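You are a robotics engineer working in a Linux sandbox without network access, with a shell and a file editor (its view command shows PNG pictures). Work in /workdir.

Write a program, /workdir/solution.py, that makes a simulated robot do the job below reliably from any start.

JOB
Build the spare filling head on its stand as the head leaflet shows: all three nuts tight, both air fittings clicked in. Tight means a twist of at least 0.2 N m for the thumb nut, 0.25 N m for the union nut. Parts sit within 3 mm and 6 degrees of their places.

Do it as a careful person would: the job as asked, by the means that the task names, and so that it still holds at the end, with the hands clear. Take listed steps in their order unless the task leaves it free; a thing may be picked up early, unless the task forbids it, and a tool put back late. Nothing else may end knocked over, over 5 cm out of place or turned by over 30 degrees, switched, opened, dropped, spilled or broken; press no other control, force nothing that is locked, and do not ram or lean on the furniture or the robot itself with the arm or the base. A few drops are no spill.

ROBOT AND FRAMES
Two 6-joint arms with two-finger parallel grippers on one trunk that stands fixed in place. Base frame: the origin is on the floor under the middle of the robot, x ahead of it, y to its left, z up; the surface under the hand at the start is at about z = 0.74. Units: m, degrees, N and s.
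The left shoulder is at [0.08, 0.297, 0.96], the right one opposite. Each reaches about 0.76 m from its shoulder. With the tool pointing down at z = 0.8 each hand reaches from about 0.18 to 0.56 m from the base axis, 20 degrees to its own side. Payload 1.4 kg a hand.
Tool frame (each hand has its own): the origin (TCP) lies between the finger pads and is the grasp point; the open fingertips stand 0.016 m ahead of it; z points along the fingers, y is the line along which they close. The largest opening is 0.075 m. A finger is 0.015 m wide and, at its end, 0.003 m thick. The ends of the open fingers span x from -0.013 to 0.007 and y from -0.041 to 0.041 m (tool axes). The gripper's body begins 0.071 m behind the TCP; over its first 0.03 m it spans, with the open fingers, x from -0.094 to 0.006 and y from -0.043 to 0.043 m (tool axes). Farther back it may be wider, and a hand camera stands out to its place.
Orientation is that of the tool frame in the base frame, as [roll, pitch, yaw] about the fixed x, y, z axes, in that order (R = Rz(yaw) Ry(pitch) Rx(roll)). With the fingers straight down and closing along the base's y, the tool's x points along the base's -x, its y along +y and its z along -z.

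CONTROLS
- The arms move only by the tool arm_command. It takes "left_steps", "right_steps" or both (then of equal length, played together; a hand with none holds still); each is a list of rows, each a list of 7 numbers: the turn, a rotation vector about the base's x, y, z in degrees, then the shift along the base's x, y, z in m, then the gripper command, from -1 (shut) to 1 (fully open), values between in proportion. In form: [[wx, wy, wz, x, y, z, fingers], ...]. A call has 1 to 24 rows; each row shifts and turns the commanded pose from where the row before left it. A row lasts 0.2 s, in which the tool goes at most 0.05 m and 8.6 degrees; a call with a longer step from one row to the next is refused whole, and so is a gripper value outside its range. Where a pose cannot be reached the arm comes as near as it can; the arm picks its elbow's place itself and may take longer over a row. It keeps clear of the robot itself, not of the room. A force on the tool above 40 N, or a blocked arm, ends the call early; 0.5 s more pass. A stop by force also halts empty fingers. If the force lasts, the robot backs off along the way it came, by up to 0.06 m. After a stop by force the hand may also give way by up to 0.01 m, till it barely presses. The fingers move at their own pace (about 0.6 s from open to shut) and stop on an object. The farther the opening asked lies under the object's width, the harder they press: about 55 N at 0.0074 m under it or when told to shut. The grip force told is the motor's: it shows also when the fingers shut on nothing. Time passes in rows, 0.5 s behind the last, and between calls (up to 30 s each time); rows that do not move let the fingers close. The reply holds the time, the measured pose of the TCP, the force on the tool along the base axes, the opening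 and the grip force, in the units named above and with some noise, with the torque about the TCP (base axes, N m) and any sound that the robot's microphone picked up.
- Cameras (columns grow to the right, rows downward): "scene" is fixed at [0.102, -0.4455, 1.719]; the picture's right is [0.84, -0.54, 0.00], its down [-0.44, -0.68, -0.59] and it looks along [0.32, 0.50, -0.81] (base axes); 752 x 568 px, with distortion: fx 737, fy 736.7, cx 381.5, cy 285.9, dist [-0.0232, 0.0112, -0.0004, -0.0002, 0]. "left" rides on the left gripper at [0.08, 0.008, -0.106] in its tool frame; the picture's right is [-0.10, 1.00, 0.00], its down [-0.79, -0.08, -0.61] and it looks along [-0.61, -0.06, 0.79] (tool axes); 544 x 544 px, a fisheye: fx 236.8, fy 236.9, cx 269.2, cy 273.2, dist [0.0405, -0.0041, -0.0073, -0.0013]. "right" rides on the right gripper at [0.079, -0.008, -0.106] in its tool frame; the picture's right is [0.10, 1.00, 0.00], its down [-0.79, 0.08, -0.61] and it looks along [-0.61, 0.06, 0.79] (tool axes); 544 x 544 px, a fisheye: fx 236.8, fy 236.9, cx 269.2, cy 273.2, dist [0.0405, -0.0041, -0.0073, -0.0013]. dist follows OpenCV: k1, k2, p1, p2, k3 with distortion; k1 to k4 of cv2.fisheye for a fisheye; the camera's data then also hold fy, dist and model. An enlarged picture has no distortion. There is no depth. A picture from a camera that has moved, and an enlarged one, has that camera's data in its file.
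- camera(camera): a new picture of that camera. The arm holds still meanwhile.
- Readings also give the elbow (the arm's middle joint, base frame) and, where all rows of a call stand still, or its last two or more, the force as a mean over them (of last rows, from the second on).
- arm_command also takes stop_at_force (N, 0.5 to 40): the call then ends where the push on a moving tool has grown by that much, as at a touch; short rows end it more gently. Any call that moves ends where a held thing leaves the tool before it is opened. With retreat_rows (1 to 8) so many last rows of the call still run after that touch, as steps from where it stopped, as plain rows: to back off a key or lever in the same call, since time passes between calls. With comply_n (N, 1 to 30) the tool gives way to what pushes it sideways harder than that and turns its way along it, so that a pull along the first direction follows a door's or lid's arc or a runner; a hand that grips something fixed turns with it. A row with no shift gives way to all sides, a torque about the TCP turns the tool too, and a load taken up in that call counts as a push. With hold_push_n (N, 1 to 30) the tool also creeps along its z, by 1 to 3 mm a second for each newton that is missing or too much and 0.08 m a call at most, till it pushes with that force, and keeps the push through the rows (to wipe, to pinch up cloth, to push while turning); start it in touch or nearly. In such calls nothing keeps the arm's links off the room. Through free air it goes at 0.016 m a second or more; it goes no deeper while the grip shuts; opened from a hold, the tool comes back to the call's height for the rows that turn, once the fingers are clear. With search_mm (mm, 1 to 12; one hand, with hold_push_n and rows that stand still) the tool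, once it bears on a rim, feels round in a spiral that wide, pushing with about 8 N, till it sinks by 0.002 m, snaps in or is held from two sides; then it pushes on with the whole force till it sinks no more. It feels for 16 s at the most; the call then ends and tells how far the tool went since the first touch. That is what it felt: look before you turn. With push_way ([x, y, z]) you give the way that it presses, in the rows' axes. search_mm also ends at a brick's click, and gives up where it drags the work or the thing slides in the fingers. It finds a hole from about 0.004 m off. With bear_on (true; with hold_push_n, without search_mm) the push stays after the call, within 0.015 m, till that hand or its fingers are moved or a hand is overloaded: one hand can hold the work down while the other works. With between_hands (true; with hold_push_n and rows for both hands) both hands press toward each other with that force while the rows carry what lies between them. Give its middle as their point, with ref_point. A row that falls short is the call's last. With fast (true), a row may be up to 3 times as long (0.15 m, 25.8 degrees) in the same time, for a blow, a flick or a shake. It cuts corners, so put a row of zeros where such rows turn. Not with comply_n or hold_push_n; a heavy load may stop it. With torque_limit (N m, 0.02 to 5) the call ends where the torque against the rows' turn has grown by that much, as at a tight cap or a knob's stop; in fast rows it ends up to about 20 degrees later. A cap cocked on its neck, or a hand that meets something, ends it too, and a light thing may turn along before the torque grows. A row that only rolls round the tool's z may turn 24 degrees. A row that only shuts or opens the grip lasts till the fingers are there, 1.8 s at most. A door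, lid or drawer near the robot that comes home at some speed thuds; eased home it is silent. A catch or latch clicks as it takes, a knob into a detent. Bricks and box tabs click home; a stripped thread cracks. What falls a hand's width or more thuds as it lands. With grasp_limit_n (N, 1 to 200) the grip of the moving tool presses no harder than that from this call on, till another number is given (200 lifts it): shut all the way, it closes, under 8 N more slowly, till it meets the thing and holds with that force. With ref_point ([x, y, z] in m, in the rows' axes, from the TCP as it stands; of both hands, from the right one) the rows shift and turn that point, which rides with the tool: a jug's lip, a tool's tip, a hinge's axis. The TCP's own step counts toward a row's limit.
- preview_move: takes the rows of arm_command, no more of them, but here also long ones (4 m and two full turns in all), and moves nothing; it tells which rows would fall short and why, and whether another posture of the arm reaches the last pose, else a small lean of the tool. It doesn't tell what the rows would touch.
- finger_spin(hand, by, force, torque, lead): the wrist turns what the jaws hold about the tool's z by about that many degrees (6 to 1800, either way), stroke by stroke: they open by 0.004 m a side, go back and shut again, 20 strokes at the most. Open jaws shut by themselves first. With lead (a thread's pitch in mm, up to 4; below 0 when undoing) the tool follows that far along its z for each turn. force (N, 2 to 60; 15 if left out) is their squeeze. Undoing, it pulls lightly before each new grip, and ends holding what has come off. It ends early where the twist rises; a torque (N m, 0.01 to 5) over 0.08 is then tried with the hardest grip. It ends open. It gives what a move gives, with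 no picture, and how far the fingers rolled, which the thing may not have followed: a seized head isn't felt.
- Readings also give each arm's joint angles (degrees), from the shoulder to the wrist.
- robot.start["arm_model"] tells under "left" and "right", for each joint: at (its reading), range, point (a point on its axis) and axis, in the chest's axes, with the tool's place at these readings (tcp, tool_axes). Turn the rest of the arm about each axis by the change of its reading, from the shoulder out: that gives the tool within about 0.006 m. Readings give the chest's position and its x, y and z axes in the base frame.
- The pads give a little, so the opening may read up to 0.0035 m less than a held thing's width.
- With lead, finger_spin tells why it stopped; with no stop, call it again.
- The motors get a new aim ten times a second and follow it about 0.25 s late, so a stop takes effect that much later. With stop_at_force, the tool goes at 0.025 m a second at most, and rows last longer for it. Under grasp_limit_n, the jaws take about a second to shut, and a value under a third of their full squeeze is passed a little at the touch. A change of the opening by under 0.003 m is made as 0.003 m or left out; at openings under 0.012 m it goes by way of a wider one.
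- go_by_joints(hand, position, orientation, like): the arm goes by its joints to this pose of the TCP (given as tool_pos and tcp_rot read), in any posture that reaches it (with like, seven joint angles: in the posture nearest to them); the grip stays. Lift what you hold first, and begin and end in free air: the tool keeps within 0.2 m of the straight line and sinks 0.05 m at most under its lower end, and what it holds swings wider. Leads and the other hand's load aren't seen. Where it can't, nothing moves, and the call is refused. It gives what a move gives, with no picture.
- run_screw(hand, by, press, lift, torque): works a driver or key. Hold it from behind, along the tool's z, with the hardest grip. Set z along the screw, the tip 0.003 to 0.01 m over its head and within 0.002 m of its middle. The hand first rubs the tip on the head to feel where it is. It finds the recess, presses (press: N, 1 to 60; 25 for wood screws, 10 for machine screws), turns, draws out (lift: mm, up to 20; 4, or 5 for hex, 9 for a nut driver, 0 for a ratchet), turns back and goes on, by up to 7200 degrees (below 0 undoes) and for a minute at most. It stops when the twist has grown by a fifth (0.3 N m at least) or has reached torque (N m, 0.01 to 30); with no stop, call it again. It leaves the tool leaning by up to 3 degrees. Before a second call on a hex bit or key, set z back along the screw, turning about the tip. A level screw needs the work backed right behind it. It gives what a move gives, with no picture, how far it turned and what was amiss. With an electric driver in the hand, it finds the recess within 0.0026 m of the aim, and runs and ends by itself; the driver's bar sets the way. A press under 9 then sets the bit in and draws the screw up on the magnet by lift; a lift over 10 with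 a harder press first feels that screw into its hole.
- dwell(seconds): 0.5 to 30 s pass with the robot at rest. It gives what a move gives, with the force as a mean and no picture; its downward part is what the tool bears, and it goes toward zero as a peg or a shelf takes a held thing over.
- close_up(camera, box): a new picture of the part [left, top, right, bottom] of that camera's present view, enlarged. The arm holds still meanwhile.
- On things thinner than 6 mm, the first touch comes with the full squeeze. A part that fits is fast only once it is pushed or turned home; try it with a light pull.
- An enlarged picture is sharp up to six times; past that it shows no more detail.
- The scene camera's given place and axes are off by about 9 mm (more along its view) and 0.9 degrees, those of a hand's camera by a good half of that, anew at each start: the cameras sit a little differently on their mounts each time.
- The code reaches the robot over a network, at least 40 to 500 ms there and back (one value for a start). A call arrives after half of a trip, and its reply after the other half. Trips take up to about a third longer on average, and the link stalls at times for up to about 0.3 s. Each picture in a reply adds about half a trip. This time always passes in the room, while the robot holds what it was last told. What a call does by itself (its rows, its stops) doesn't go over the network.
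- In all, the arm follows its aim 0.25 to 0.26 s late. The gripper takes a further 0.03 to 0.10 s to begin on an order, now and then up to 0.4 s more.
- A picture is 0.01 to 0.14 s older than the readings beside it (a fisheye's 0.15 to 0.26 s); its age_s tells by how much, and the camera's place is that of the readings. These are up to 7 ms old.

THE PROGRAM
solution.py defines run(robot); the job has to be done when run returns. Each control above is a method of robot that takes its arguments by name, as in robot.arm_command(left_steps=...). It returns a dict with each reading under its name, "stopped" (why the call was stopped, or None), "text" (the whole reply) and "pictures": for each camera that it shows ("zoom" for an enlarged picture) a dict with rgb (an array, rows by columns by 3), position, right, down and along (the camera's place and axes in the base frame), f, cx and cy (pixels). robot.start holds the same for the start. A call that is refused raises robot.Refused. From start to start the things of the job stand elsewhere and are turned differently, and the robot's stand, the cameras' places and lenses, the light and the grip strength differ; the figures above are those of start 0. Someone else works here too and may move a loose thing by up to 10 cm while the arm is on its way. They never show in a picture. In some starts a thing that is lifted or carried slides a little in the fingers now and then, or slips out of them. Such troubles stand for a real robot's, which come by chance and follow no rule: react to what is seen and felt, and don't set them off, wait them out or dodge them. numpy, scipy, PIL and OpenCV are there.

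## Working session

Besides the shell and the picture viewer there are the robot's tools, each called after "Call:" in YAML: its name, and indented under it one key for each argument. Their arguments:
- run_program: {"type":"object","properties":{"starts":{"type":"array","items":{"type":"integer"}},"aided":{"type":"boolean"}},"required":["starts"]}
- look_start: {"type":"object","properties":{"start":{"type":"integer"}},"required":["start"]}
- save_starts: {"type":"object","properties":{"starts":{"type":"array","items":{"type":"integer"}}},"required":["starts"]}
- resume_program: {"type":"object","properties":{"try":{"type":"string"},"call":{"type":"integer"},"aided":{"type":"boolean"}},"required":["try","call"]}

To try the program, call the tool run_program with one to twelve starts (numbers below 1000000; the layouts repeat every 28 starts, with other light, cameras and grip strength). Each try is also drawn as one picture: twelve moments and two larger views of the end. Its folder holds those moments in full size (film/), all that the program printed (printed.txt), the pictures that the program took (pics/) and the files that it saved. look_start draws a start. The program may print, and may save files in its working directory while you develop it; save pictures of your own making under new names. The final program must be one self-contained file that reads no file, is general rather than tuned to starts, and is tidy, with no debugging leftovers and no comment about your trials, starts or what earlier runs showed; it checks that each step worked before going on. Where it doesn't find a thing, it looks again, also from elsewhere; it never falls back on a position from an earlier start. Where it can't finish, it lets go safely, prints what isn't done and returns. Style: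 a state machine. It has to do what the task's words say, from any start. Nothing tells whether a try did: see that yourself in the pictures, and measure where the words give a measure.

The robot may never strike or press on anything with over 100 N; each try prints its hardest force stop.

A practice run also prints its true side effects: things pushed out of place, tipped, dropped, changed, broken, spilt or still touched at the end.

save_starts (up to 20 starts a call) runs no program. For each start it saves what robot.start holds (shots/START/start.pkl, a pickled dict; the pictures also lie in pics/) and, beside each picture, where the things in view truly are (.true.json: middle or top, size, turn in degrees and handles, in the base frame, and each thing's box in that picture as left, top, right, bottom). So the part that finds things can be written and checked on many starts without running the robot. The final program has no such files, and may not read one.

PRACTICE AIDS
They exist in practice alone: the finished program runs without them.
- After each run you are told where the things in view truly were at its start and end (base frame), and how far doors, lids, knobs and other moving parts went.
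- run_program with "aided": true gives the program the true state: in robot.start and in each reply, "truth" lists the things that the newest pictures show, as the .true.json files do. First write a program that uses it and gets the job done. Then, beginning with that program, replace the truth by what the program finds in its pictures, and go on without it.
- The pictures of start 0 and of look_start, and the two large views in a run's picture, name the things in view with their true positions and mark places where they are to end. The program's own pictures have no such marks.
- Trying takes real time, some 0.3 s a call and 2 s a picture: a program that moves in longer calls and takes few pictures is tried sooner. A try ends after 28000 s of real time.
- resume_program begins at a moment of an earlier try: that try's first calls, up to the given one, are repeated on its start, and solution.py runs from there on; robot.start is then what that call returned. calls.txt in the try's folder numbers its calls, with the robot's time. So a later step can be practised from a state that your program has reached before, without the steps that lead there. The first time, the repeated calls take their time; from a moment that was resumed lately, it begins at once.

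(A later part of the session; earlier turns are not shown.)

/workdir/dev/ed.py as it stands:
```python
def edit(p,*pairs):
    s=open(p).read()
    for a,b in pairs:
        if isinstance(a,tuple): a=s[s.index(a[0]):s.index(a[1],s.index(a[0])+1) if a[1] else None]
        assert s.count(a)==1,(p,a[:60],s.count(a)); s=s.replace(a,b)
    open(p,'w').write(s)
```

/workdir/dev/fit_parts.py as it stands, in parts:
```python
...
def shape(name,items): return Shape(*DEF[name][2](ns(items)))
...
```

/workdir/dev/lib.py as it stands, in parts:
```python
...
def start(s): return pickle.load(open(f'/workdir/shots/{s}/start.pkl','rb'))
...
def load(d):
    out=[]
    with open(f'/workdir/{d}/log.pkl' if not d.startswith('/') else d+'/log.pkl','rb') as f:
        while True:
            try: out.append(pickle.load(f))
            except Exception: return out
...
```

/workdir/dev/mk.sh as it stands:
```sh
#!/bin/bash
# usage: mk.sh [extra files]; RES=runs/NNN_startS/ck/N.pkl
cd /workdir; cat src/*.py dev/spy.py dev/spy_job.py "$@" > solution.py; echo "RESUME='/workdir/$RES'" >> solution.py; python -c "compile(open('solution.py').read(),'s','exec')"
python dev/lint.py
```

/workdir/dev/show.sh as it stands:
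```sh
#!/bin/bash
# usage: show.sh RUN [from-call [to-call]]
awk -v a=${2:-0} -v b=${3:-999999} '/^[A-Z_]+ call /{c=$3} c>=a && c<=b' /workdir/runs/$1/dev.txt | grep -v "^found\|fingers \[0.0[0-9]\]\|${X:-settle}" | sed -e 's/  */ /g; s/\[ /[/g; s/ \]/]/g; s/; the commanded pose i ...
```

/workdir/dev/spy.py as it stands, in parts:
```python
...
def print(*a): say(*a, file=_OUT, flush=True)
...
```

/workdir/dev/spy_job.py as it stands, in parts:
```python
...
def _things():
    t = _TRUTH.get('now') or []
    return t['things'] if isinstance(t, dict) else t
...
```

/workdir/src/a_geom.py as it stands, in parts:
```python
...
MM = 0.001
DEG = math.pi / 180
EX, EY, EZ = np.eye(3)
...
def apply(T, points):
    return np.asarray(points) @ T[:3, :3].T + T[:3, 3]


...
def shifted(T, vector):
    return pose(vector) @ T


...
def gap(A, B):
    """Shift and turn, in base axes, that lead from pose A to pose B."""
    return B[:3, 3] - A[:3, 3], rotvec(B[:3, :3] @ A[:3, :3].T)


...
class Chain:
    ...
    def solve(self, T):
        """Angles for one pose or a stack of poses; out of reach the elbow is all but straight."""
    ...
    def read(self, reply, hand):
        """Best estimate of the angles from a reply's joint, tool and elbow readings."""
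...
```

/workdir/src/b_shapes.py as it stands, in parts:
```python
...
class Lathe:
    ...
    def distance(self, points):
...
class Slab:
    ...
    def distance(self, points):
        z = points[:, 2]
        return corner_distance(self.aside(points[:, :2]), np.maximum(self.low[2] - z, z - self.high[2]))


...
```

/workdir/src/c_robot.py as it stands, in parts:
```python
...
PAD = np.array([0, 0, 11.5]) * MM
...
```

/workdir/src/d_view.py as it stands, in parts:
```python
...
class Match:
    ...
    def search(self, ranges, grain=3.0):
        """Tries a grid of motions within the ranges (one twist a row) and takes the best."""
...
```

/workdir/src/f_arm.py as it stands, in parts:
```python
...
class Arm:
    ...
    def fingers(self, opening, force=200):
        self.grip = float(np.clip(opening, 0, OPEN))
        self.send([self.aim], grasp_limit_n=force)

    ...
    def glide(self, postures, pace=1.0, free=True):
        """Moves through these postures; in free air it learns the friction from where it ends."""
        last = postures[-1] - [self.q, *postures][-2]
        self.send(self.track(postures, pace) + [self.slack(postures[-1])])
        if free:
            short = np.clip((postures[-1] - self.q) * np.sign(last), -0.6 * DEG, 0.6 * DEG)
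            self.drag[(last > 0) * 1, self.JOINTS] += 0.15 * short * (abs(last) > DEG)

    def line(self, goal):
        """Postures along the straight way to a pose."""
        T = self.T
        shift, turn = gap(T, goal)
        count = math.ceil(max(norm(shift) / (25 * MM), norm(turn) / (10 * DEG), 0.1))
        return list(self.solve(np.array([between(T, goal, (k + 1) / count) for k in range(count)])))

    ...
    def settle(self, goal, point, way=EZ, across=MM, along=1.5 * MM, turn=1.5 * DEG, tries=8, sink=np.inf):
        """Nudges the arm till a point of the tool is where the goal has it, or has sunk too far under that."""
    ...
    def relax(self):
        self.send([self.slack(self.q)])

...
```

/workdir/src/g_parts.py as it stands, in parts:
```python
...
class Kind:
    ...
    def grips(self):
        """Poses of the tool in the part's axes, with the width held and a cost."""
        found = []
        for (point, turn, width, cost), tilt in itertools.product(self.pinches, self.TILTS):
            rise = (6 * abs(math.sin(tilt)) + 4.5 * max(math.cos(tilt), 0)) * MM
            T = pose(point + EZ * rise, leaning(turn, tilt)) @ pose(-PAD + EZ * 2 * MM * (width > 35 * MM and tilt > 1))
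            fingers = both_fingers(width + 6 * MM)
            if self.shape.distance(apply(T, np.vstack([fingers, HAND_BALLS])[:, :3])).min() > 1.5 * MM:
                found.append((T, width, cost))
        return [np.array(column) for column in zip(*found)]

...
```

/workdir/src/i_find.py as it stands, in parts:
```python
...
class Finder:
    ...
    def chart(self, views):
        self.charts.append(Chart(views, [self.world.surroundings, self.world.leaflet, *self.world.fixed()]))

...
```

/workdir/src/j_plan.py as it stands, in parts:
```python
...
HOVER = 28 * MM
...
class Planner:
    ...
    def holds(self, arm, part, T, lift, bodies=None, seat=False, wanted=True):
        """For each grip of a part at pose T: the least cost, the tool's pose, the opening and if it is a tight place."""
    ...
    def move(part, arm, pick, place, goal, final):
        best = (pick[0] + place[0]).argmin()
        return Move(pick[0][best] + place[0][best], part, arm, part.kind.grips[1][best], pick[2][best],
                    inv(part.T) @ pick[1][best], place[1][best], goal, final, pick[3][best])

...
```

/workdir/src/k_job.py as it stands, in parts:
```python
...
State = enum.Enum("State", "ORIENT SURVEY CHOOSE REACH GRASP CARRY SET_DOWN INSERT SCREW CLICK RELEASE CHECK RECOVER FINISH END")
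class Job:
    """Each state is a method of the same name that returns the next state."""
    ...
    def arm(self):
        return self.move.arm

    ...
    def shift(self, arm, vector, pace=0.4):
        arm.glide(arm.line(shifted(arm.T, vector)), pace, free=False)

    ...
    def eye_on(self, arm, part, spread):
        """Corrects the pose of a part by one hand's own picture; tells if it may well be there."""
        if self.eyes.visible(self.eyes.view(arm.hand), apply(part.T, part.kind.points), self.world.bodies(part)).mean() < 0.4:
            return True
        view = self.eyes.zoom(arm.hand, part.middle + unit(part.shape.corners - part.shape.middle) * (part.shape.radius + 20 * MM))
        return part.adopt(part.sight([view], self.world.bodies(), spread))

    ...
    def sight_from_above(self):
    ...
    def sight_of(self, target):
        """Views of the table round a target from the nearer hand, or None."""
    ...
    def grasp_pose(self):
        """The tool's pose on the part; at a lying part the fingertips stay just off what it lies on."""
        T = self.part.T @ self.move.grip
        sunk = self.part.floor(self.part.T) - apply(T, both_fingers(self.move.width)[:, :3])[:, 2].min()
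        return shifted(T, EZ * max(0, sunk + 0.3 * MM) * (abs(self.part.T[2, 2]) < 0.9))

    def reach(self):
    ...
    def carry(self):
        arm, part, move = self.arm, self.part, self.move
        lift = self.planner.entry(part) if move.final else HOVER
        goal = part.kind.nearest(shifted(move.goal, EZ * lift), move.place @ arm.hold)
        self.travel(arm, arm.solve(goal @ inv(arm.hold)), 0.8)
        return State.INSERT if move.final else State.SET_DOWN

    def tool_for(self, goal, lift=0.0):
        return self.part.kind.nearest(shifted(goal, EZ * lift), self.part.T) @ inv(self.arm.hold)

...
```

```bash
cd /workdir; cat > dev/exp5.py <<'E'
def _gask():
    t = [t for t in _things() if 'gasket' in t['name']]
    return t and (t[0]['centre'], t[0]['size'], t[0]['tilt'])
def _choose(self):
    part = self.world.parts[9]; kind = part.kind
    odd = self.robot.start['left_tool_pos'][0] != 0.3025
    trials = [('a', -6, 1.0), ('a', -6, 2.4), ('a', -6, 5), ('a', -4, 2.4), ('a', -4, 1.0), ('a', -6, 9), ('a', -1.5, 5)] if not odd else [('w', 0, 0), ('w', 1.5, 0), ('w', 2.5, 0), ('f', -6, 1), ('f', -6, 3), ('a', -6, 1.5), ('a', -1.5, 2.4)]
    for mode, height, squash in trials:
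        kind.__dict__.pop('grips', None)
        kind.pinches = [(np.array([0, 0, height]) * MM, 0, 49 * MM, 0)] if mode != 'w' else [(np.array([0, 22.7, height]) * MM, 0, 3.4 * MM, 0)]
        bodies = self.world.bodies(part); arm = self.arms['right']
        pick = self.planner.holds(arm, part, part.T, HOVER, bodies)
        self.move = move = self.planner.move(part, arm, pick, pick, part.T, False)
        self.reach()
        T = self.grasp_pose()
        arm.glide(arm.line(shifted(T, EZ * 1.5 * MM)), 0.25)
        arm.settle(T, PAD, across=1.5 * MM)
        self.eye_on(arm, part, np.diag([1.5 * MM] * 3 + [0.3 * DEG] * 3))
        T = self.grasp_pose(); arm.settle(T, PAD, across=1.2 * MM)
        if mode == 'a': arm.fingers((49 - squash) * MM)
        elif mode == 'f': arm.fingers(0, squash)
        else: arm.fingers(0, 15)
        origin = part.T; arm.carry(part); res = []
        try:
            for k in range(3):
                arm.relax(); res.append('%.1f/%.1f' % (arm.opening / MM, arm.reply['right_grasp_force']))
            self.shift(arm, EZ * HOVER, 0.25)
            res.append('up %.1f/%.1f' % (arm.opening / MM, arm.reply['right_grasp_force']))
            ok = self.eye_on(arm, part, np.diag([2 * MM] * 3 + [3 * DEG] * 3)); res.append(_gask())
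            if ok:
                arm.carry(part); h0 = arm.hold; q = arm.q
                arm.glide([arm.solve(shifted(arm.T, EZ * .1)), arm.solve(shifted(arm.T, EZ * .1)) + [.3, 0, 0, 0, 0, .5], arm.solve(shifted(arm.T, EZ * .1)), q], 0.8)
                self.eye_on(arm, part, np.diag([2 * MM] * 3 + [3 * DEG] * 3)); res.append(_gask()); arm.carry(part)
                res.append((gap(h0, arm.hold)[0] / MM, gap(h0, arm.hold)[1] / DEG))
                arm.glide(arm.line(self.tool_for(origin, MM)), 0.25)
        except Stop as e: res.append(str(e))
        say(mode, height, squash, *res)
        arm.carry(None); arm.fingers(move.width + 12 * MM); self.shift(arm, EZ * HOVER, 0.25)
        part.T = origin; self.eye_on(arm, part, np.diag([4 * MM] * 2 + [MM] + [DEG] * 3))
    return State.END
Job.choose = _choose
Job.LOOKOUTS = Job.LOOKOUTS[4:]
_sv = Job.survey
def _survey(self):
    for target in (None, *self.LOOKOUTS):
        views = self.sight_from_above() if target is None else self.sight_of(target)
        if views: self.finder.chart(views)
    self.finder.search({}); self.finder.charts = []
    return State.CHOOSE
Job.survey = _survey
E
dev/mk.sh dev/exp5.py
```

```text
(no output)
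```

Call:
run_program:
  starts: [0,7]
  aided: true

```text
start 0: the program ran to its end; ended at 260 s after 205 calls; force stops 0; side effects: none; picture: runs/025_start0/film.png
truly, at the start (base frame, m): drip dish middle [0.557, -0.096, 0.749], turned 171.0 degrees; buffer middle [0.402, 0.273, 0.746], turned -84.0 degrees; buffer middle [0.493, 0.273, 0.746], turned 1.0 degrees; carrier plate middle [0.313, 0.089, 0.748], turned -92.0 degrees; valve body middle [0.429, -0.318, 0.779], turned 57.0 degrees; nozzle liner middle [0.53, 0.497, 0.791], turned -167.0 degrees; valve stem middle [0.285, 0.477, 0.789], turned -171.0 degrees; valve spring middle [0.448, -0.021, 0.753], turned -109.0 degrees; valve gasket middle [0.355, -0.17, 0.75], turned -90.0 degrees; air cylinder middle [0.547, -0.222, 0.764], turned 103.0 degrees; cap gripper middle [0.585, 0.17, 0.78], turned -110.0 degrees; photo eye middle [0.382, 0.212, 0.763], turned -123.0 degrees; thumb nut middle [0.42, 0.085, 0.75], turned -170.0 degrees; thumb nut middle [0.436, 0.173, 0.75], turned -118.0 degrees; union nut middle [0.621, -0.345, 0.757], turned -31.0 degrees; blue air fitting middle [0.431, 0.22, 0.748], turned -166.0 degrees
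truly, at the end (base frame, m): drip dish middle [0.557, -0.096, 0.749], turned 171.0 degrees; buffer middle [0.402, 0.273, 0.746], turned -84.0 degrees; buffer middle [0.493, 0.273, 0.746], turned 1.0 degrees; carrier plate middle [0.313, 0.089, 0.748], turned -92.0 degrees; valve body middle [0.429, -0.318, 0.779], turned 57.0 degrees; nozzle liner middle [0.53, 0.497, 0.791], turned -167.0 degrees; valve stem middle [0.285, 0.477, 0.789], turned -171.0 degrees; valve spring middle [0.448, -0.021, 0.753], turned -109.0 degrees; valve gasket middle [0.352, -0.17, 0.75], turned -93.0 degrees; air cylinder middle [0.547, -0.222, 0.764], turned 103.0 degrees; cap gripper middle [0.585, 0.17, 0.78], turned -110.0 degrees; photo eye middle [0.382, 0.212, 0.763], turned -123.0 degrees; thumb nut middle [0.42, 0.085, 0.75], turned -170.0 degrees; thumb nut middle [0.436, 0.173, 0.75], turned -118.0 degrees; union nut middle [0.621, -0.345, 0.757], turned -31.0 degrees; blue air fitting middle [0.431, 0.22, 0.748], turned -166.0 degrees
a -6 1.0 47.6/0.7 47.6/0.3 47.6/0.0 up 47.6/0.1 ([0.353, -0.166, 0.75], [0.049, 0.049, 0.005], 0) ([0.353, -0.166, 0.75], [0.049, 0.049, 0.005], 0) (array([-1.98, -1.13,  1.81]), array([-0.44,  1.41, -0.19]))
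a -6 2.4 46.5/0.7 46.5/0.8 46.5/0.1 up 46.5/0.2 ([0.352, -0.168, 0.75], [0.049, 0.049, 0.005], 0) ([0.352, -0.168, 0.75], [0.049, 0.049, 0.005], 0) (array([-4.97, -3.9 ,  8.74]), array([-3.85,  4.64, -1.36]))
a -6 5 43.7/0.5 43.7/1.0 43.7/0.9 up 43.4/0.0 ([0.351, -0.167, 0.75], [0.049, 0.049, 0.005], 0) ([0.351, -0.167, 0.75], [0.049, 0.049, 0.005], 0) (array([-0.37, -2.89,  1.23]), array([0.68, 2.31, 0.2 ]))
a -4 2.4 46.5/0.7 46.5/0.1 46.5/0.1 up 46.5/0.0 ([0.351, -0.167, 0.75], [0.049, 0.049, 0.005], 0) ([0.351, -0.167, 0.75], [0.049, 0.049, 0.005], 0) (array([ 0.05, -2.88,  0.6 ]), array([-2.27, -0.18, -0.88]))
a -4 1.0 47.6/0.1 47.6/0.2 47.6/0.9 up 47.6/0.1 ([0.351, -0.165, 0.753], [0.049, 0.049, 0.005], 10) ([0.35, -0.166, 0.75], [0.049, 0.049, 0.005], 0) (array([-7.58, -1.67, 18.01]), array([-1.05,  2.61, -0.39]))
a -6 9 40.3/2.0 40.3/0.9 40.3/0.3 up 40.3/0.0 ([0.35, -0.17, 0.75], [0.049, 0.049, 0.005], 0) ([0.35, -0.17, 0.75], [0.049, 0.049, 0.005], 0) (array([ 0.41, -2.78, -1.8 ]), array([-3.05,  2.16, -1.24]))
a -1.5 5 44.1/0.3 44.1/1.2 44.1/0.1 up 44.1/0.0 ([0.352, -0.17, 0.75], [0.049, 0.049, 0.005], 0)
done 0 troubles 0 cpu 31 MB 317

start 7: the program ran to its end; ended at 103 s after 72 calls; force stops 0; side effects: none; picture: runs/025_start7/film.png
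truly, at the start (base frame, m): drip dish middle [0.476, -0.222, 0.749], turned 39.0 degrees; buffer middle [0.345, 0.453, 0.746], turned 12.0 degrees; buffer middle [0.368, 0.134, 0.746], turned 177.0 degrees; carrier plate middle [0.267, 0.088, 0.748], turned -97.0 degrees; valve body middle [0.594, -0.263, 0.779], turned -75.0 degrees; nozzle liner middle [0.456, 0.426, 0.791], turned 126.0 degrees; valve stem middle [0.29, 0.426, 0.789], turned -73.0 degrees; valve spring middle [0.395, 0.002, 0.753], turned -57.0 degrees; valve gasket middle [0.305, -0.22, 0.75], turned -90.0 degrees; air cylinder middle [0.514, -0.397, 0.764], turned -88.0 degrees; cap gripper middle [0.56, 0.209, 0.78], turned 18.0 degrees; photo eye middle [0.403, 0.179, 0.763], turned 158.0 degrees; thumb nut middle [0.402, 0.08, 0.75], turned -105.0 degrees; thumb nut middle [0.549, 0.004, 0.75], turned -163.0 degrees; union nut middle [0.287, -0.13, 0.757], turned -142.0 degrees; blue air fitting middle [0.421, 0.305, 0.755], turned -56.0 degrees
truly, at the end (base frame, m): drip dish middle [0.476, -0.222, 0.749], turned 39.0 degrees; buffer middle [0.345, 0.453, 0.746], turned 12.0 degrees; buffer middle [0.368, 0.134, 0.746], turned 177.0 degrees; carrier plate middle [0.267, 0.088, 0.748], turned -97.0 degrees; valve body middle [0.594, -0.263, 0.779], turned -75.0 degrees; nozzle liner middle [0.456, 0.426, 0.791], turned 126.0 degrees; valve stem middle [0.29, 0.426, 0.789], turned -73.0 degrees; valve spring middle [0.395, 0.002, 0.753], turned -57.0 degrees; valve gasket middle [0.305, -0.22, 0.75], turned -90.0 degrees; air cylinder middle [0.514, -0.397, 0.764], turned -88.0 degrees; cap gripper middle [0.56, 0.209, 0.78], turned 18.0 degrees; photo eye middle [0.403, 0.179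, 0.763], turned 158.0 degrees; thumb nut middle [0.402, 0.08, 0.75], turned -105.0 degrees; thumb nut middle [0.549, 0.004, 0.75], turned -163.0 degrees; union nut middle [0.287, -0.13, 0.757], turned -142.0 degrees; blue air fitting middle [0.421, 0.305, 0.755], turned -56.0 degrees
lds(arm, part, part.T, HOVER, bodies)
  File "solution.py", line 1859, in holds
    _, widths, costs = part.kind.grips
    ^^^^^^^^^^^^^^^^
ValueError: not enough values to unpack (expected 3, got 0)

done 0 troubles 0 cpu 22 MB 274
```

```bash
cd /workdir; sed -n 1,301p src/b_shapes.py | awk '/^class Lathe/,/^class Coil/' | grep -n "def distance" -A14; sed -n 1,301p src/b_shapes.py | awk '/^class Lathe/,/def cast/' | head -30;  awk '/^class Shape/,0' src/b_shapes.py; grep -n "def leaning" -A8 src/a_geom.py
```

```text
47:    def distance(self, points):
48-        p = points - self.at
49-        radius, z = np.hypot(p[:, 0], p[:, 1]), p[:, 2]
50-        nearest = np.full(len(p), np.inf)
51-        for (r0, z0), (r1, z1), _ in self.faces():
52-            if z1 > z0:
53-                aside = radius - np.interp(z, [z0, z1], [r0, r1])
54-                nearest = np.minimum(nearest, corner_distance(aside, np.maximum(z0 - z, z - z1)))
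55-        return nearest
56-
57-
58-class Coil(Lathe):
class Lathe:
    """A turned solid. Rows are (radius, height[, paint from here on]) in mm, up the outside."""

    def __init__(self, rows, at=(0, 0)):
        self.at = np.array([*at, 0]) * MM
        self.profile = np.array([row[:2] for row in rows], float) * MM
        self.paints = list(itertools.accumulate(rows, lambda paint, row: (row + (paint,))[2], initial=0))[1:]
        radius = self.profile[:, 0].max()
        self.low = self.at + [-radius, -radius, self.profile[:, 1].min()]
        self.high = self.at + [radius, radius, self.profile[:, 1].max()]

    def faces(self):
        return zip(self.profile, np.roll(self.profile, -1, 0), self.paints)

    def creases(self, step):
        return [circle_samples(self.at + EZ * z, r, step) for r, z in self.profile if r > 0]

    def outlines(self, eye, step):
        eye = eye - self.at
        found = []
        for (r0, z0), (r1, z1), _ in self.faces():
            if z1 - z0 > step / 2:
                cosine = (r0 + (r1 - r0) / (z1 - z0) * (eye[2] - z0)) / (norm(eye[:2]) + 1e-9)
                for side in (-1, 1) if abs(cosine) < 1 else ():
                    way = heading(bearing(eye) + side * math.acos(cosine))
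                    found.append(line_samples(self.at + way * r0 + EZ * z0, self.at + way * r1 + EZ * z1, step))
        return found

    def hits(self, eye, rays):
        ox, oy, oz = eye - self.at
class Shape:
    """A union of solids."""

    def __init__(self, *solids):
        self.solids = solids
        self.low = np.min([solid.low for solid in solids], 0)
        self.high = np.max([solid.high for solid in solids], 0)
        self.middle, self.radius = (self.low + self.high) / 2, norm(self.high - self.low) / 2
        self.corners = np.array(list(itertools.product(*zip(self.low, self.high))))

    @functools.lru_cache(maxsize=200)
    def creases(self, step):
        return np.vstack([np.zeros((0, 6))] + [row for solid in self.solids for row in solid.creases(step)])

    def edges(self, eye, step):
        """Rows of a point and a direction along the creases and the outline seen from eye."""
        return np.vstack([self.creases(step)] + [row for solid in self.solids for row in solid.outlines(eye, step)])

    def cast(self, eye, rays):
        """For unit rays from eye: the distance to the surface, and its paint."""
        depth, paints = np.full(len(rays), np.inf), np.zeros(len(rays), int)
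        for solid in self.solids:
            to = (solid.low + solid.high) / 2 - eye
            near = np.flatnonzero(to @ to - np.maximum(rays @ to, 0) ** 2 <= norm(solid.high - solid.low) ** 2 / 4)
            if len(near):
                for t, met, paint in solid.hits(eye, rays[near] + 1e-12):
                    met = met & (t > 0) & (t < depth[near])
                    depth[near[met]], paints[near[met]] = t[met], paint
        return depth, paints

    def distance(self, points):
        return np.min([solid.distance(points) for solid in self.solids], 0)


class Body:
    """A shape at a pose."""

    def __init__(self, shape, T):
        self.shape, self.T = shape, T

    @property
    def middle(self):
        return apply(self.T, self.shape.middle)

    def cast(self, eye, rays):
        return self.shape.cast(apply(inv(self.T), eye), rays @ self.T[:3, :3])

    def distance(self, points):
        return self.shape.distance(apply(inv(self.T), points))


def clearance(centres, radii, bodies, enough):
    """For each row of balls, how far it keeps from the bodies, up to enough."""
    flat, radii = centres.reshape(-1, 3), np.tile(radii, len(centres))
    far, reach, (x, y, z) = np.full(len(flat), enough), radii + enough, flat.T.copy()
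    for body in bodies:
        corners = apply(body.T, body.shape.corners)
        middle, half = body.middle, np.ptp(corners, axis=0) / 2
        near = np.flatnonzero(abs(x - middle[0]) < half[0] + reach)
        near = near[(abs(y[near] - middle[1]) < half[1] + reach[near]) & (z[near] - middle[2] < half[2] + reach[near])]
        if len(near):
            far[near] = np.minimum(far[near], body.distance(flat[near]) - radii[near])
    return far.reshape(len(centres), -1).min(1)


def cast(bodies, eye, rays):
    """For unit rays from eye: distance, paint and index of the first body met."""
    depth, paints, which = np.full(len(rays), np.inf), np.zeros(len(rays), int), np.full(len(rays), -1)
    for index, body in enumerate(bodies):
        to = body.middle - eye
        near = np.flatnonzero(to @ to - np.maximum(rays @ to, 0) ** 2 <= body.shape.radius ** 2)
        if len(near):
            t, paint = body.cast(eye, rays[near])
            first = t < depth[near]
            depth[near[first]], paints[near[first]], which[near[first]] = t[first], paint[first], index
    return depth, paints, which


def in_sight(points, eye, bodies):
    distance = np.linalg.norm(points - eye, axis=1)
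    return cast(bodies, eye, (points - eye) / distance[:, None])[0] > distance - 0.3 * MM
108:def leaning(turn, tilt):
109-    """The tool's axes with the fingers leaning from straight down toward a heading."""
110-    return rot(EZ * turn) @ rot(EY * (math.pi - tilt))
111-
112-
113-def bearing(v):
114-    return math.atan2(v[1], v[0])
115-
116-
```

```bash
cd /workdir; python - <<'E'
exec(open('/workdir/dev/ed.py').read())
edit('src/g_parts.py',("            if self.shape.distance(apply(T, np.vstack","            if self.soft or self.shape.distance(apply(T, np.vstack"))
edit('dev/exp5.py',("[('a', -6, 1.0), ('a', -6, 2.4), ('a', -6, 5), ('a', -4, 2.4), ('a', -4, 1.0), ('a', -6, 9), ('a', -1.5, 5)]","[('f', -6, 1), ('f', -6, 3), ('f', -3, 2), ('f', -3, 8), ('f', -3, 20)]"),
("[('w', 0, 0), ('w', 1.5, 0), ('w', 2.5, 0), ('f', -6, 1), ('f', -6, 3), ('a', -6, 1.5), ('a', -1.5, 2.4)]","[('w', -3, 15), ('w', -1.5, 15), ('w', 0, 15), ('w', 1.5, 15), ('w', -1.5, 200), ('w', -1.5, 5), ('w', 0, 200)]"),("arm.fingers(0, 15)","arm.fingers(0, squash)"))
E
dev/mk.sh dev/exp5.py
```

```text
(no output)
```

Call:
run_program:
  starts: [0,7]
  aided: true

```text
start 0: the program ran to its end; ended at 217 s after 168 calls; force stops 0; side effects: none; picture: runs/026_start0/film.png
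truly, at the start (base frame, m): drip dish middle [0.557, -0.096, 0.749], turned 171.0 degrees; buffer middle [0.402, 0.273, 0.746], turned -84.0 degrees; buffer middle [0.493, 0.273, 0.746], turned 1.0 degrees; carrier plate middle [0.313, 0.089, 0.748], turned -92.0 degrees; valve body middle [0.429, -0.318, 0.779], turned 57.0 degrees; nozzle liner middle [0.53, 0.497, 0.791], turned -167.0 degrees; valve stem middle [0.285, 0.477, 0.789], turned -171.0 degrees; valve spring middle [0.448, -0.021, 0.753], turned -109.0 degrees; valve gasket middle [0.355, -0.17, 0.75], turned -90.0 degrees; air cylinder middle [0.547, -0.222, 0.764], turned 103.0 degrees; cap gripper middle [0.585, 0.17, 0.78], turned -110.0 degrees; photo eye middle [0.382, 0.212, 0.763], turned -123.0 degrees; thumb nut middle [0.42, 0.085, 0.75], turned -170.0 degrees; thumb nut middle [0.436, 0.173, 0.75], turned -118.0 degrees; union nut middle [0.621, -0.345, 0.757], turned -31.0 degrees; blue air fitting middle [0.431, 0.22, 0.748], turned -166.0 degrees
truly, at the end (base frame, m): drip dish middle [0.557, -0.096, 0.749], turned 171.0 degrees; buffer middle [0.402, 0.273, 0.746], turned -84.0 degrees; buffer middle [0.493, 0.273, 0.746], turned 1.0 degrees; carrier plate middle [0.313, 0.089, 0.748], turned -92.0 degrees; valve body middle [0.429, -0.318, 0.779], turned 57.0 degrees; nozzle liner middle [0.53, 0.497, 0.791], turned -167.0 degrees; valve stem middle [0.285, 0.477, 0.789], turned -171.0 degrees; valve spring middle [0.448, -0.021, 0.753], turned -109.0 degrees; valve gasket middle [0.364, -0.17, 0.75], turned -102.0 degrees; air cylinder middle [0.547, -0.222, 0.764], turned 103.0 degrees; cap gripper middle [0.585, 0.17, 0.78], turned -110.0 degrees; photo eye middle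 [0.382, 0.212, 0.763], turned -123.0 degrees; thumb nut middle [0.42, 0.085, 0.75], turned -170.0 degrees; thumb nut middle [0.436, 0.173, 0.75], turned -118.0 degrees; union nut middle [0.621, -0.345, 0.757], turned -31.0 degrees; blue air fitting middle [0.431, 0.22, 0.748], turned -166.0 degrees
f -6 1 35.3/6.0 35.3/5.5 35.3/5.8 the right arm stopped in row 8 (right hand): the held thing left the tool; the commanded pose is now the measured one
f -6 3 45.1/4.3 45.1/4.4 45.1/4.0 the right arm stopped in row 7 (right hand): the held thing left the tool; the commanded pose is now the measured one
f -3 2 37.8/5.5 37.8/5.5 37.8/5.4 the right arm stopped in row 6 (right hand): the held thing left the tool; the commanded pose is now the measured one
f -3 8 39.2/4.9 39.2/5.2 39.2/5.4 the right arm stopped in row 6 (right hand): the held thing left the tool; the commanded pose is now the measured one
f -3 20 40.3/15.4 39.2/16.2 38.8/16.0 the right arm stopped in row 8 (right hand): the held thing left the tool; the commanded pose is now the measured one
done 0 troubles 0 cpu 26 MB 319

start 7: the program ran to its end; ended at 339 s after 213 calls; force stops 0; side effects: none; picture: runs/026_start7/film.png
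truly, at the start (base frame, m): drip dish middle [0.476, -0.222, 0.749], turned 39.0 degrees; buffer middle [0.345, 0.453, 0.746], turned 12.0 degrees; buffer middle [0.368, 0.134, 0.746], turned 177.0 degrees; carrier plate middle [0.267, 0.088, 0.748], turned -97.0 degrees; valve body middle [0.594, -0.263, 0.779], turned -75.0 degrees; nozzle liner middle [0.456, 0.426, 0.791], turned 126.0 degrees; valve stem middle [0.29, 0.426, 0.789], turned -73.0 degrees; valve spring middle [0.395, 0.002, 0.753], turned -57.0 degrees; valve gasket middle [0.305, -0.22, 0.75], turned -90.0 degrees; air cylinder middle [0.514, -0.397, 0.764], turned -88.0 degrees; cap gripper middle [0.56, 0.209, 0.78], turned 18.0 degrees; photo eye middle [0.403, 0.179, 0.763], turned 158.0 degrees; thumb nut middle [0.402, 0.08, 0.75], turned -105.0 degrees; thumb nut middle [0.549, 0.004, 0.75], turned -163.0 degrees; union nut middle [0.287, -0.13, 0.757], turned -142.0 degrees; blue air fitting middle [0.421, 0.305, 0.755], turned -56.0 degrees
truly, at the end (base frame, m): drip dish middle [0.476, -0.222, 0.749], turned 39.0 degrees; buffer middle [0.368, 0.134, 0.746], turned 177.0 degrees; carrier plate middle [0.267, 0.088, 0.748], turned -97.0 degrees; valve body middle [0.594, -0.263, 0.779], turned -75.0 degrees; nozzle liner middle [0.456, 0.426, 0.791], turned 126.0 degrees; valve stem middle [0.29, 0.426, 0.789], turned -73.0 degrees; valve spring middle [0.395, 0.002, 0.753], turned -57.0 degrees; valve gasket middle [0.304, -0.22, 0.75], turned -67.0 degrees; air cylinder middle [0.514, -0.397, 0.764], turned -88.0 degrees; cap gripper middle [0.56, 0.209, 0.78], turned 18.0 degrees; photo eye middle [0.403, 0.179, 0.763], turned 158.0 degrees; thumb nut middle [0.402,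 0.08, 0.75], turned -105.0 degrees; thumb nut middle [0.549, 0.004, 0.75], turned -163.0 degrees; union nut middle [0.287, -0.13, 0.757], turned -142.0 degrees; blue air fitting middle [0.421, 0.305, 0.755], turned -56.0 degrees; black air fitting middle [0.477, 0.136, 0.755], turned -110.0 degrees
w -3 15 4.1/13.4 4.0/13.4 4.0/12.8 up 4.0/13.3 ([0.305, -0.218, 0.779], [0.049, 0.049, 0.005], 0) ([0.304, -0.216, 0.779], [0.049, 0.049, 0.005], 0) (array([-0.03, -0.03,  0.08]), array([-0.03, -0.12,  0.01]))
w -1.5 15 3.8/21.2 3.8/20.3 3.8/20.4 up 3.8/19.9 ([0.307, -0.218, 0.779], [0.049, 0.049, 0.005], 0) ([0.304, -0.215, 0.779], [0.049, 0.049, 0.005], 1) (array([-0.19, -0.1 ,  0.28]), array([-0.01,  0.  ,  0.  ]))
w 0 15 3.7/17.5 3.7/17.5 3.7/17.8 up 3.7/17.6 ([0.308, -0.22, 0.779], [0.049, 0.049, 0.005], 0) ([0.306, -0.217, 0.779], [0.049, 0.049, 0.005], 1) (array([-0.22, -0.05,  0.34]), array([-0.17, -0.23,  0.03]))
w 1.5 15 3.4/17.6 3.4/16.8 3.4/17.1 up 3.4/16.8 ([0.309, -0.22, 0.777], [0.049, 0.049, 0.005], 0) ([0.307, -0.218, 0.778], [0.049, 0.049, 0.005], 0) (array([-0.16, -0.05,  0.22]), array([-0.06, -0.32, -0.03]))
w -1.5 200 3.4/53.7 3.4/54.1 3.4/54.4 up 3.4/54.3 ([0.308, -0.219, 0.779], [0.049, 0.049, 0.005], 1) ([0.305, -0.216, 0.779], [0.049, 0.049, 0.005], 0) (array([-0.01, -0.  ,  0.04]), array([-0.12, -0.05,  0.04]))
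w -1.5 5 10.4/1.7 10.3/2.1 10.3/1.8 up 4.0/7.9 ([0.308, -0.22, 0.778], [0.049, 0.049, 0.005], 0) ([0.305, -0.218, 0.778], [0.049, 0.049, 0.005], 0) (array([-0.12, -0.02,  0.19]), array([ 0.28, -0.22, -0.05]))
w 0 200 4.3/53.7 4.3/53.8 4.3/54.0 up 4.3/54.1 ([0.306, -0.223, 0.779], [0.049, 0.049, 0.005], 2) ([0.304, -0.22, 0.779], [0.049, 0.049, 0.005], 2) (array([-0.13,  0.02,  0.35]), array([-0.26, -0.1 , -0.11]))
done 0 troubles 0 cpu 36 MB 292
```

```bash
cd /workdir; for s in 0 1 7 11 16; do echo "== $s"; awk '/^SCREW call/{printf "\n%s:", $5} /stroke/{printf " %s%s", $3, ($4 ~ /\/5$/ ? "*" : "")} /^SCREW:/{printf " STOP"} /checked.*thumb/{printf " [foot %s]", $NF}' runs/024_start$s/dev.txt; echo; done; dev/show.sh 024_start11 599 600 | tail -8; sed -n 703,706p runs/024_start11/calls.txt | cut -c1-250;  dev/show.sh 024_start7 489 490 | tail -6
```

```text
== 0
 [foot 107]
447.5: 0.08 0.09 0.03 0.08 0.11 0.07 0.11 0.10 0.10 0.06 0.06 0.05 0.11 0.36 0.47* 0.45* [foot 100] [foot 107]
747.5: 0.09 0.13 0.10 0.07 0.08 0.07 0.11 0.11 0.10 0.12 0.10 0.08 0.06 0.07 0.06 0.07 0.09 0.09 0.09 0.09 0.09 0.10 0.10 0.11 0.39 0.63* 0.57* [foot 100]
== 1
 [foot 107]
550.1: 0.05 0.06 0.05 0.07 0.03 0.10 0.06 0.07 0.06 0.09 0.11 0.10 0.02 0.47 0.53* 0.56* [foot 100] [foot 107]
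863.4: 0.05 0.09 0.11 0.07 0.07 0.06 0.09 0.10 0.09 0.08 0.05 0.08 0.09 0.08 0.05 0.38 0.51* 0.56* [foot 100]
== 7
 [foot 107]
525.7: 0.07 0.07 0.05 0.08 0.09 0.07 0.09 0.06 0.07 0.08 0.08 0.10 0.07 0.35 0.45* 0.46* [foot 100] [foot 107]
851.4: 0.05 0.06 0.06 0.07 0.05 0.09 0.11 0.08 0.08 0.10 0.11 0.06 0.11 0.28 0.50* nan* STOP
1194.8: 0.11 0.32 0.49* 0.55* [foot 100]
== 11
 [foot 107]
674.3: 0.08 0.11 0.07 0.05 0.11 0.07 0.09 0.04 0.08 0.05 0.14 0.09 0.10 0.33 0.63* 0.49* [foot 100] [foot 107]
1016.5: 0.05 0.10 0.10 0.09 0.10 0.09 0.10 0.09 0.09 0.09 0.08 0.07 0.07 0.38 0.55* 0.55* STOP
1369.1: 0.03 0.29 0.07* 0.33 0.53* 0.52* [foot 100]
== 16
 [foot 107]
498.0: 0.07 0.10 0.07 0.05 0.05 0.08 0.07 0.05 0.09 0.03 0.08 0.08 0.09 0.08 0.09 0.06 0.40 0.56* 0.56* [foot 100] [foot 107]
834.7: 0.06 0.14 0.11 0.11 0.16 0.09 0.13 0.14 0.13 0.08 0.09 0.11 0.13 0.10 0.07 0.13 0.14 0.15 0.14 0.14 0.15 0.15 0.10 0.10 0.27 0.64* 0.58* [foot 100]
 fingers [0. 35.6] 25.2 31.4
 stroke l 0.3 17/17 M 0.3 tilt 0 foot 100
 fingers [0. 58.7] 24.7 54.0
 stroke l 0.5 5/5 M 0.5 tilt 0 foot 100
 fingers [0. 58.7] 25.0 54.5
 stroke l 0.5 5/5 M 0.5 tilt 0 foot 100
 !! 705 {'stopped': 'stopped in row 11 (left hand): the force on the tool passed its limit at 40 N (the readings are from after the stop)'}
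SCREW: the left arm stopped in row 11 (left hand): the force on the tool passed its limit at 40 N (the readings are from after the stop)
703 1291.6 s arm_command
704 1292.7 s arm_command
705 1295.6 s arm_command
706 1296.6 s go_by_joints
 fingers [0. 58.7] 24.7 54.1
 stroke r 0.5 5/5 M 0.5 tilt 0 foot 100
 fingers [0. 58.7] 24.7 53.4
 !! 593 {'stopped': 'stopped in row 10 (right hand): the held thing left the tool'}
 stroke r nan 5/5 M -0.0 tilt 0 foot 100
SCREW: the right arm stopped in row 10 (right hand): the held thing left the tool
```

```bash
cd /workdir; cat > dev/times.py <<'E'
import sys,glob,re,collections
tot=collections.defaultdict(list)
for d in sorted(glob.glob(f'/workdir/runs/{sys.argv[1]}_start*')):
    last=None; part='-'; acc=collections.Counter()
    for l in open(d+'/dev.txt'):
        m=re.match(r'([A-Z_]+) call (\d+) t (\S+) cpu \d+ ?(.*)',l)
        if m:
            t=float(m[3]) if m[3]!='None' else 0
            if last: acc[last[0]]+=t-last[1]
            if m[1]=='REACH': part=re.split(' left| right',m[4])[0]+('' if 'final' in m[4] else '~')
            last=((part if m[1] not in('SURVEY','ORIENT','RECOVER') else '-',m[1]),t)
    for k,v in acc.items(): tot[k].append(v)
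parts=list(dict.fromkeys(k[0] for k in tot))
for p in parts: print(p.ljust(20),' | '.join('%s %s'%(k[1][:4],','.join('%.0f'%x for x in v)) for k,v in tot.items() if k[0]==p and max(v)>14))
E
python dev/times.py 024
```

```text
-                    ORIE 65,68,75,74,69,72 | SURV 474,447,566,486,672,397 | RECO 92,110,112,83,0,68
buffer               REAC 34,25,32,27,24,29 | GRAS 26,23,33,27,22,24 | CARR 16,12,10,10,9,15 | INSE 57,48,66,44,78,55
blue air fitting~    REAC 12,12,21
drip dish            REAC 17,12,14,9,11 | GRAS 11,12,15,14,11 | INSE 36,27,26,24,16
carrier plate        REAC 15,15,10,14,15 | INSE 22,32,38,35,49
thumb nut            REAC 11,36,22,17,23 | GRAS 18,22,25,24,22 | CARR 9,11,10,15,9 | INSE 31,44,54,38,36 | SCRE 583,546,648,623,620
valve body           GRAS 9,11,12,15,18 | CARR 7,6,17,5,9 | INSE 118,94,124,86,92
nozzle liner         GRAS 10,13,18,11,9 | INSE 22,26,27,22,22
valve stem           INSE 23,19,23,17,17
valve gasket         REAC 155,141,124,96,66 | GRAS 109,123,91,120,76 | CARR 12,30
thumb nut~           
nozzle liner~        
drip dish~           REAC 31
carrier plate~       REAC 15
black air fitting~   REAC 14,19 | GRAS 10,29
```

```bash
cd /workdir; cat dev/lib.py | head -50; cat dev/fake.py; cat > dev/t.py <<'E'
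exec(open('/workdir/dev/lib.py').read())
def items(r):
    with open(f'/workdir/runs/{r}/log.pkl','rb') as f:
        while True:
            try: yield pickle.load(f)
            except Exception: return
for r,t0,t1 in (('024_start11',1283,1298),('024_start7',1085,1125)):
  for it in items(r):
    if it[0]=='send' and t0<it[7]['t']<t1:
        h=it[2]; print(it[7]['t'],it[1],h,np.degrees(it[6]).round(1),np.degrees(it[5][-1]-it[6]).round(1),it[7][h+'_wrist_force'],it[7][h+'_moment'][2],it[7][h+'_opening'],it[7][h+'_tool_pos'])
E
python dev/t.py
```

```text
import sys,pickle,glob,json,time,os
sys.path[:0]=['/workdir/dev']
for _f in sorted(glob.glob('/workdir/src/*.py')): exec(compile(open(_f).read(),_f,'exec'))
from plot import panel,grid
np.set_printoptions(precision=2,suppress=True,linewidth=220)
def start(s): return pickle.load(open(f'/workdir/shots/{s}/start.pkl','rb'))
def truth(s):
    seen={}
    for c in ('scene','left','right'):
        for t in json.load(open(f'/workdir/shots/{s%28}/pics/000_{c}.true.json'))['things']: seen[(t['name'],tuple(t['centre']))]=t
    return list(seen.values())
def overlay(view,bodies,scale=1,crop=None,others=None,spacing=4,size=None):
    im=view.rgb; o=np.zeros(2)
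    if crop is not None:
        px=view.pixels(apply(crop.T,crop.shape.corners)); c=(px.min(0)+px.max(0))/2; r=int((px.max(0)-px.min(0)).max()/2*1.05+4)
        o=np.rint(c-r); im=cv2.warpAffine(im,np.float32([[1,0,-o[0]],[0,1,-o[1]]]),(2*r,2*r))
    if size: scale=size/im.shape[1]
    im=cv2.resize(im,None,fx=scale,fy=scale,interpolation=cv2.INTER_CUBIC)
    for k,b in enumerate(bodies):
        s=view.edges(b,bodies if others is None else others,spacing)
        if not len(s): continue
        for p in (view.draw(b.T,s)[1]-o+0.5)*scale-0.5:
            x,y=np.rint(p).astype(int)
            if 0<=x<im.shape[1] and 0<=y<im.shape[0]: im[y,x]=[(0,255,0),(255,0,255),(0,255,255),(255,60,0)][k%4]
    return im
__import__('pathlib').Path('/workdir/dev/p.png').unlink(missing_ok=True)
def silhouette(view,bodies,im=None,step=2):
    im=(255*(view.rgb/255)**0.7).astype(np.uint8) if im is None else im
    h,w=view.rgb.shape[:2]; px=np.stack(np.meshgrid(np.arange(0,w,step),np.arange(0,h,step)),-1)
    which=cast(bodies,view.eye,view.rays(px.reshape(-1,2)))[2].reshape(px.shape[:2])
    e=(which!=np.roll(which,1,0))|(which!=np.roll(which,1,1))
    im[px[e][:,1],px[e][:,0]]=(0,255,0); return im
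def stand_of(s):
    g=[t for t in truth(s) if 'gasket' in t['name']][0]['centre']; o=np.round((np.array(g[:2])+[.16,.29]-[.015,.02])/.05)*.05+[.015,.02]
    return pose([*o,.74],rot(-EZ*90*DEG))
def load(d):
    out=[]
    with open(f'/workdir/{d}/log.pkl' if not d.startswith('/') else d+'/log.pkl','rb') as f:
        while True:
            try: out.append(pickle.load(f))
            except Exception: return out
def unpack(p):
    v=View.__new__(View); v.rgb=cv2.imdecode(p['png'],1); v.lens=Lens.__new__(Lens); vars(v.lens).update(p['lens']); v.told,v.T,v.camera,v.screens=p['told'],p['T'],p['camera'],[]
    return v
def unpack_all(item):
    vs=[unpack(p) for p in item[1]]
    for v in vs:
        for h,(q,o,F) in item[2].items(): v.screens+=arm_bodies(F,o,h!=v.camera)
    return vs
cv2.setNumThreads(1)
from lib import *
def true_pose(kind,t,W):
    R=rot(EZ*t['yaw']*DEG)@rot(EY*t['tilt']*DEG)
    return W@pose(np.array(t['centre'])-R@kind.shape.middle,R)
class FakeRobot:
    def __init__(s,n): s.start=start(n)
def setup(s):
    robot=FakeRobot(s); W=inv(stand_of(s)); cal=Calibration({h:Chain(robot.start,h) for h in HANDS},W)
    arms={h:Arm(robot,h,cal) for h in HANDS}; world=World(); Tr=truth(s)
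    for a in arms.values(): a.q=PARK
    arms['left'].mate,arms['right'].mate=arms['right'],arms['left']
    B={0:(-73,147,-2.5),1:(-25,115,0),2:(-74,159,-2),3:(-4,164,-4),4:(-9,156,2),5:(-48,119,4),6:(-39,171,-11),7:(42,162,3),8:(16,166,-13),9:(-55,161,-8),10:(58,166,0),11:(62,165,14),12:(-25,145,-2),13:(51,144,-3),14:(-8,143,9),15:(-1,142,-2),16:(-35,173,-8),17:(-9,157,-9),18:(79,123,-3),19:(-26,144,8)}[s]
    world.leaflet.T=hinge(2,B[2]*DEG,(B[0]*MM,B[1]*MM,0))
    for p in world.parts:
        t=next((t for t in Tr if t['name']==p.kind.name),None)
        if t: Tr.remove(t); p.T=true_pose(p.kind,t,W)
    return robot,cal,arms,world
1285.5 glide left [-30.1  61.6 -53.5  70.1  -4.3  29. ] [ 0.1 -0.3 -0.9 -0.  -0.1  0.1] [-1.2, 0.3, -0.6] -0.01 0.0476 [0.5098, 0.0493, 0.8666]
1287.6 fingers left [-30.   61.6 -54.8  70.   -4.1  29.1] [-0.  -0.3  0.5  0.1 -0.3  0. ] [7.6, -4.0, 2.4] -0.05 0.025 [0.5153, 0.0479, 0.8722]
1290.5 stroke left [-30.6  62.5 -56.1  76.9 -10.4  75.9] [-0.5  2.6  0.3  1.7 -0.3  3.9] [-6.1, 3.6, 2.3] 0.55 0.0247 [0.5153, 0.0443, 0.8694]
1291.6 relax left [-30.5  63.  -57.3  77.5 -10.3  76. ] [-0.1 -0.6  1.  -0.4 -0.2 -0.1] [2.3, -1.7, 1.7] 0.06 0.0247 [0.5171, 0.0449, 0.8707]
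1292.7 fingers left [-30.5  63.2 -56.   77.7 -10.3  75.9] [-0.1 -0.8 -0.3 -0.6 -0.2 -0. ] [7.4, -3.0, 2.0] -0.03 0.0476 [0.5121, 0.0479, 0.8632]
1296.6 glide left [-31.   66.4 -62.7  76.2 -11.3  71.5] [ 0.4 -1.6 -3.3  9.6  0.9  4.4] [-4.0, 2.2, -0.3] 0.02 0.0507 [0.527, 0.0297, 0.8654]
1090.5 stroke right [ 31.7  50.9 -35.1  72.1 -12.6  80.9] [-0.3  1.4  0.8  0.9 -0.9  1.4] [1.0, 0.6, 4.1] 0.11 0.025 [0.4647, -0.0433, 0.8719]
1091.4 relax right [ 31.7  50.8 -35.2  72.1 -12.5  80.9] [-0.1 -0.1 -0.2  0.2 -0.2 -0. ] [-1.9, -0.4, -0.5] -0.01 0.025 [0.4645, -0.0423, 0.8726]
1092.5 fingers right [ 31.7  50.8 -35.2  72.  -12.5  80.9] [-0.  -0.1 -0.2  0.2 -0.2 -0. ] [-1.4, 0.6, -0.2] 0.01 0.048 [0.4647, -0.0426, 0.8727]
1099.8 glide right [ 34.7  52.  -37.4  73.3   8.  -85.5] [0.  0.3 0.3 0.6 0.  0. ] [2.3, 1.3, 0.2] -0.04 0.048 [0.471, -0.0405, 0.8739]
1101.7 fingers right [ 34.7  52.  -37.1  74.3   8.  -85.3] [ 0.1  0.3 -0.  -0.4 -0.  -0.2] [-0.9, 0.1, 0.5] 0.0 0.0248 [0.4662, -0.0437, 0.8726]
1108.8 stroke right [ 31.8  51.1 -34.7  71.5 -12.3  79.9] [-0.4  1.2  0.5  1.4 -1.2  2.4] [1.4, 1.2, 2.8] 0.28 0.025 [0.4633, -0.0418, 0.8685]
1109.7 relax right [ 31.8  51.1 -34.8  71.5 -12.2  80. ] [-0.  -0.1 -0.1  0.2 -0.2 -0.1] [-2.4, -2.6, -0.3] 0.01 0.025 [0.4632, -0.041, 0.8689]
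1111.2 fingers right [ 31.9  51.1 -34.8  71.5 -12.1  80. ] [-0.1 -0.1 -0.1  0.2 -0.3 -0.1] [0.4, 0.0, -0.5] -0.03 0.048 [0.4629, -0.0401, 0.8689]
1114.3 glide right [ 32.2  51.7 -35.7  64.8  -7.4  31.6] [-0.  -0.2  0.3  0.2  0.  -0. ] [0.6, 0.2, 0.5] -0.02 0.048 [0.4661, -0.0423, 0.8688]
1115.4 fingers right [ 32.2  51.7 -35.6  64.8  -7.4  31.6] [ 0.  -0.2  0.2  0.2  0.  -0. ] [3.5, 1.5, 1.0] 0.0 0.0247 [0.4663, -0.0427, 0.8688]
1118.3 stroke right [ 31.8  51.5 -35.2  71.6 -13.   78.7] [-0.4  0.8  1.   1.3 -0.5  3.6] [3.1, 1.4, 4.6] 0.5 0.025 [0.4647, -0.0439, 0.8668]
1119.3 relax right [ 31.8  51.5 -35.3  71.5 -12.9  78.9] [-0.1 -0.1 -0.1  0.2 -0.2 -0.2] [-1.1, -1.0, -0.4] 0.03 0.025 [0.4649, -0.0429, 0.8673]
1120.4 fingers right [ 31.8  51.5 -35.2  71.5 -12.9  78.9] [-0.  -0.1 -0.2  0.2 -0.2 -0.2] [0.5, 0.2, 0.0] 0.01 0.0479 [0.465, -0.0429, 0.8674]
1123.6 glide right [ 32.2  51.8 -35.9  64.6  -7.5  31.6] [ 0.  -0.3  0.5  0.3  0.1 -0.1] [0.7, 0.8, -0.2] -0.01 0.0479 [0.4677, -0.0419, 0.8695]
```

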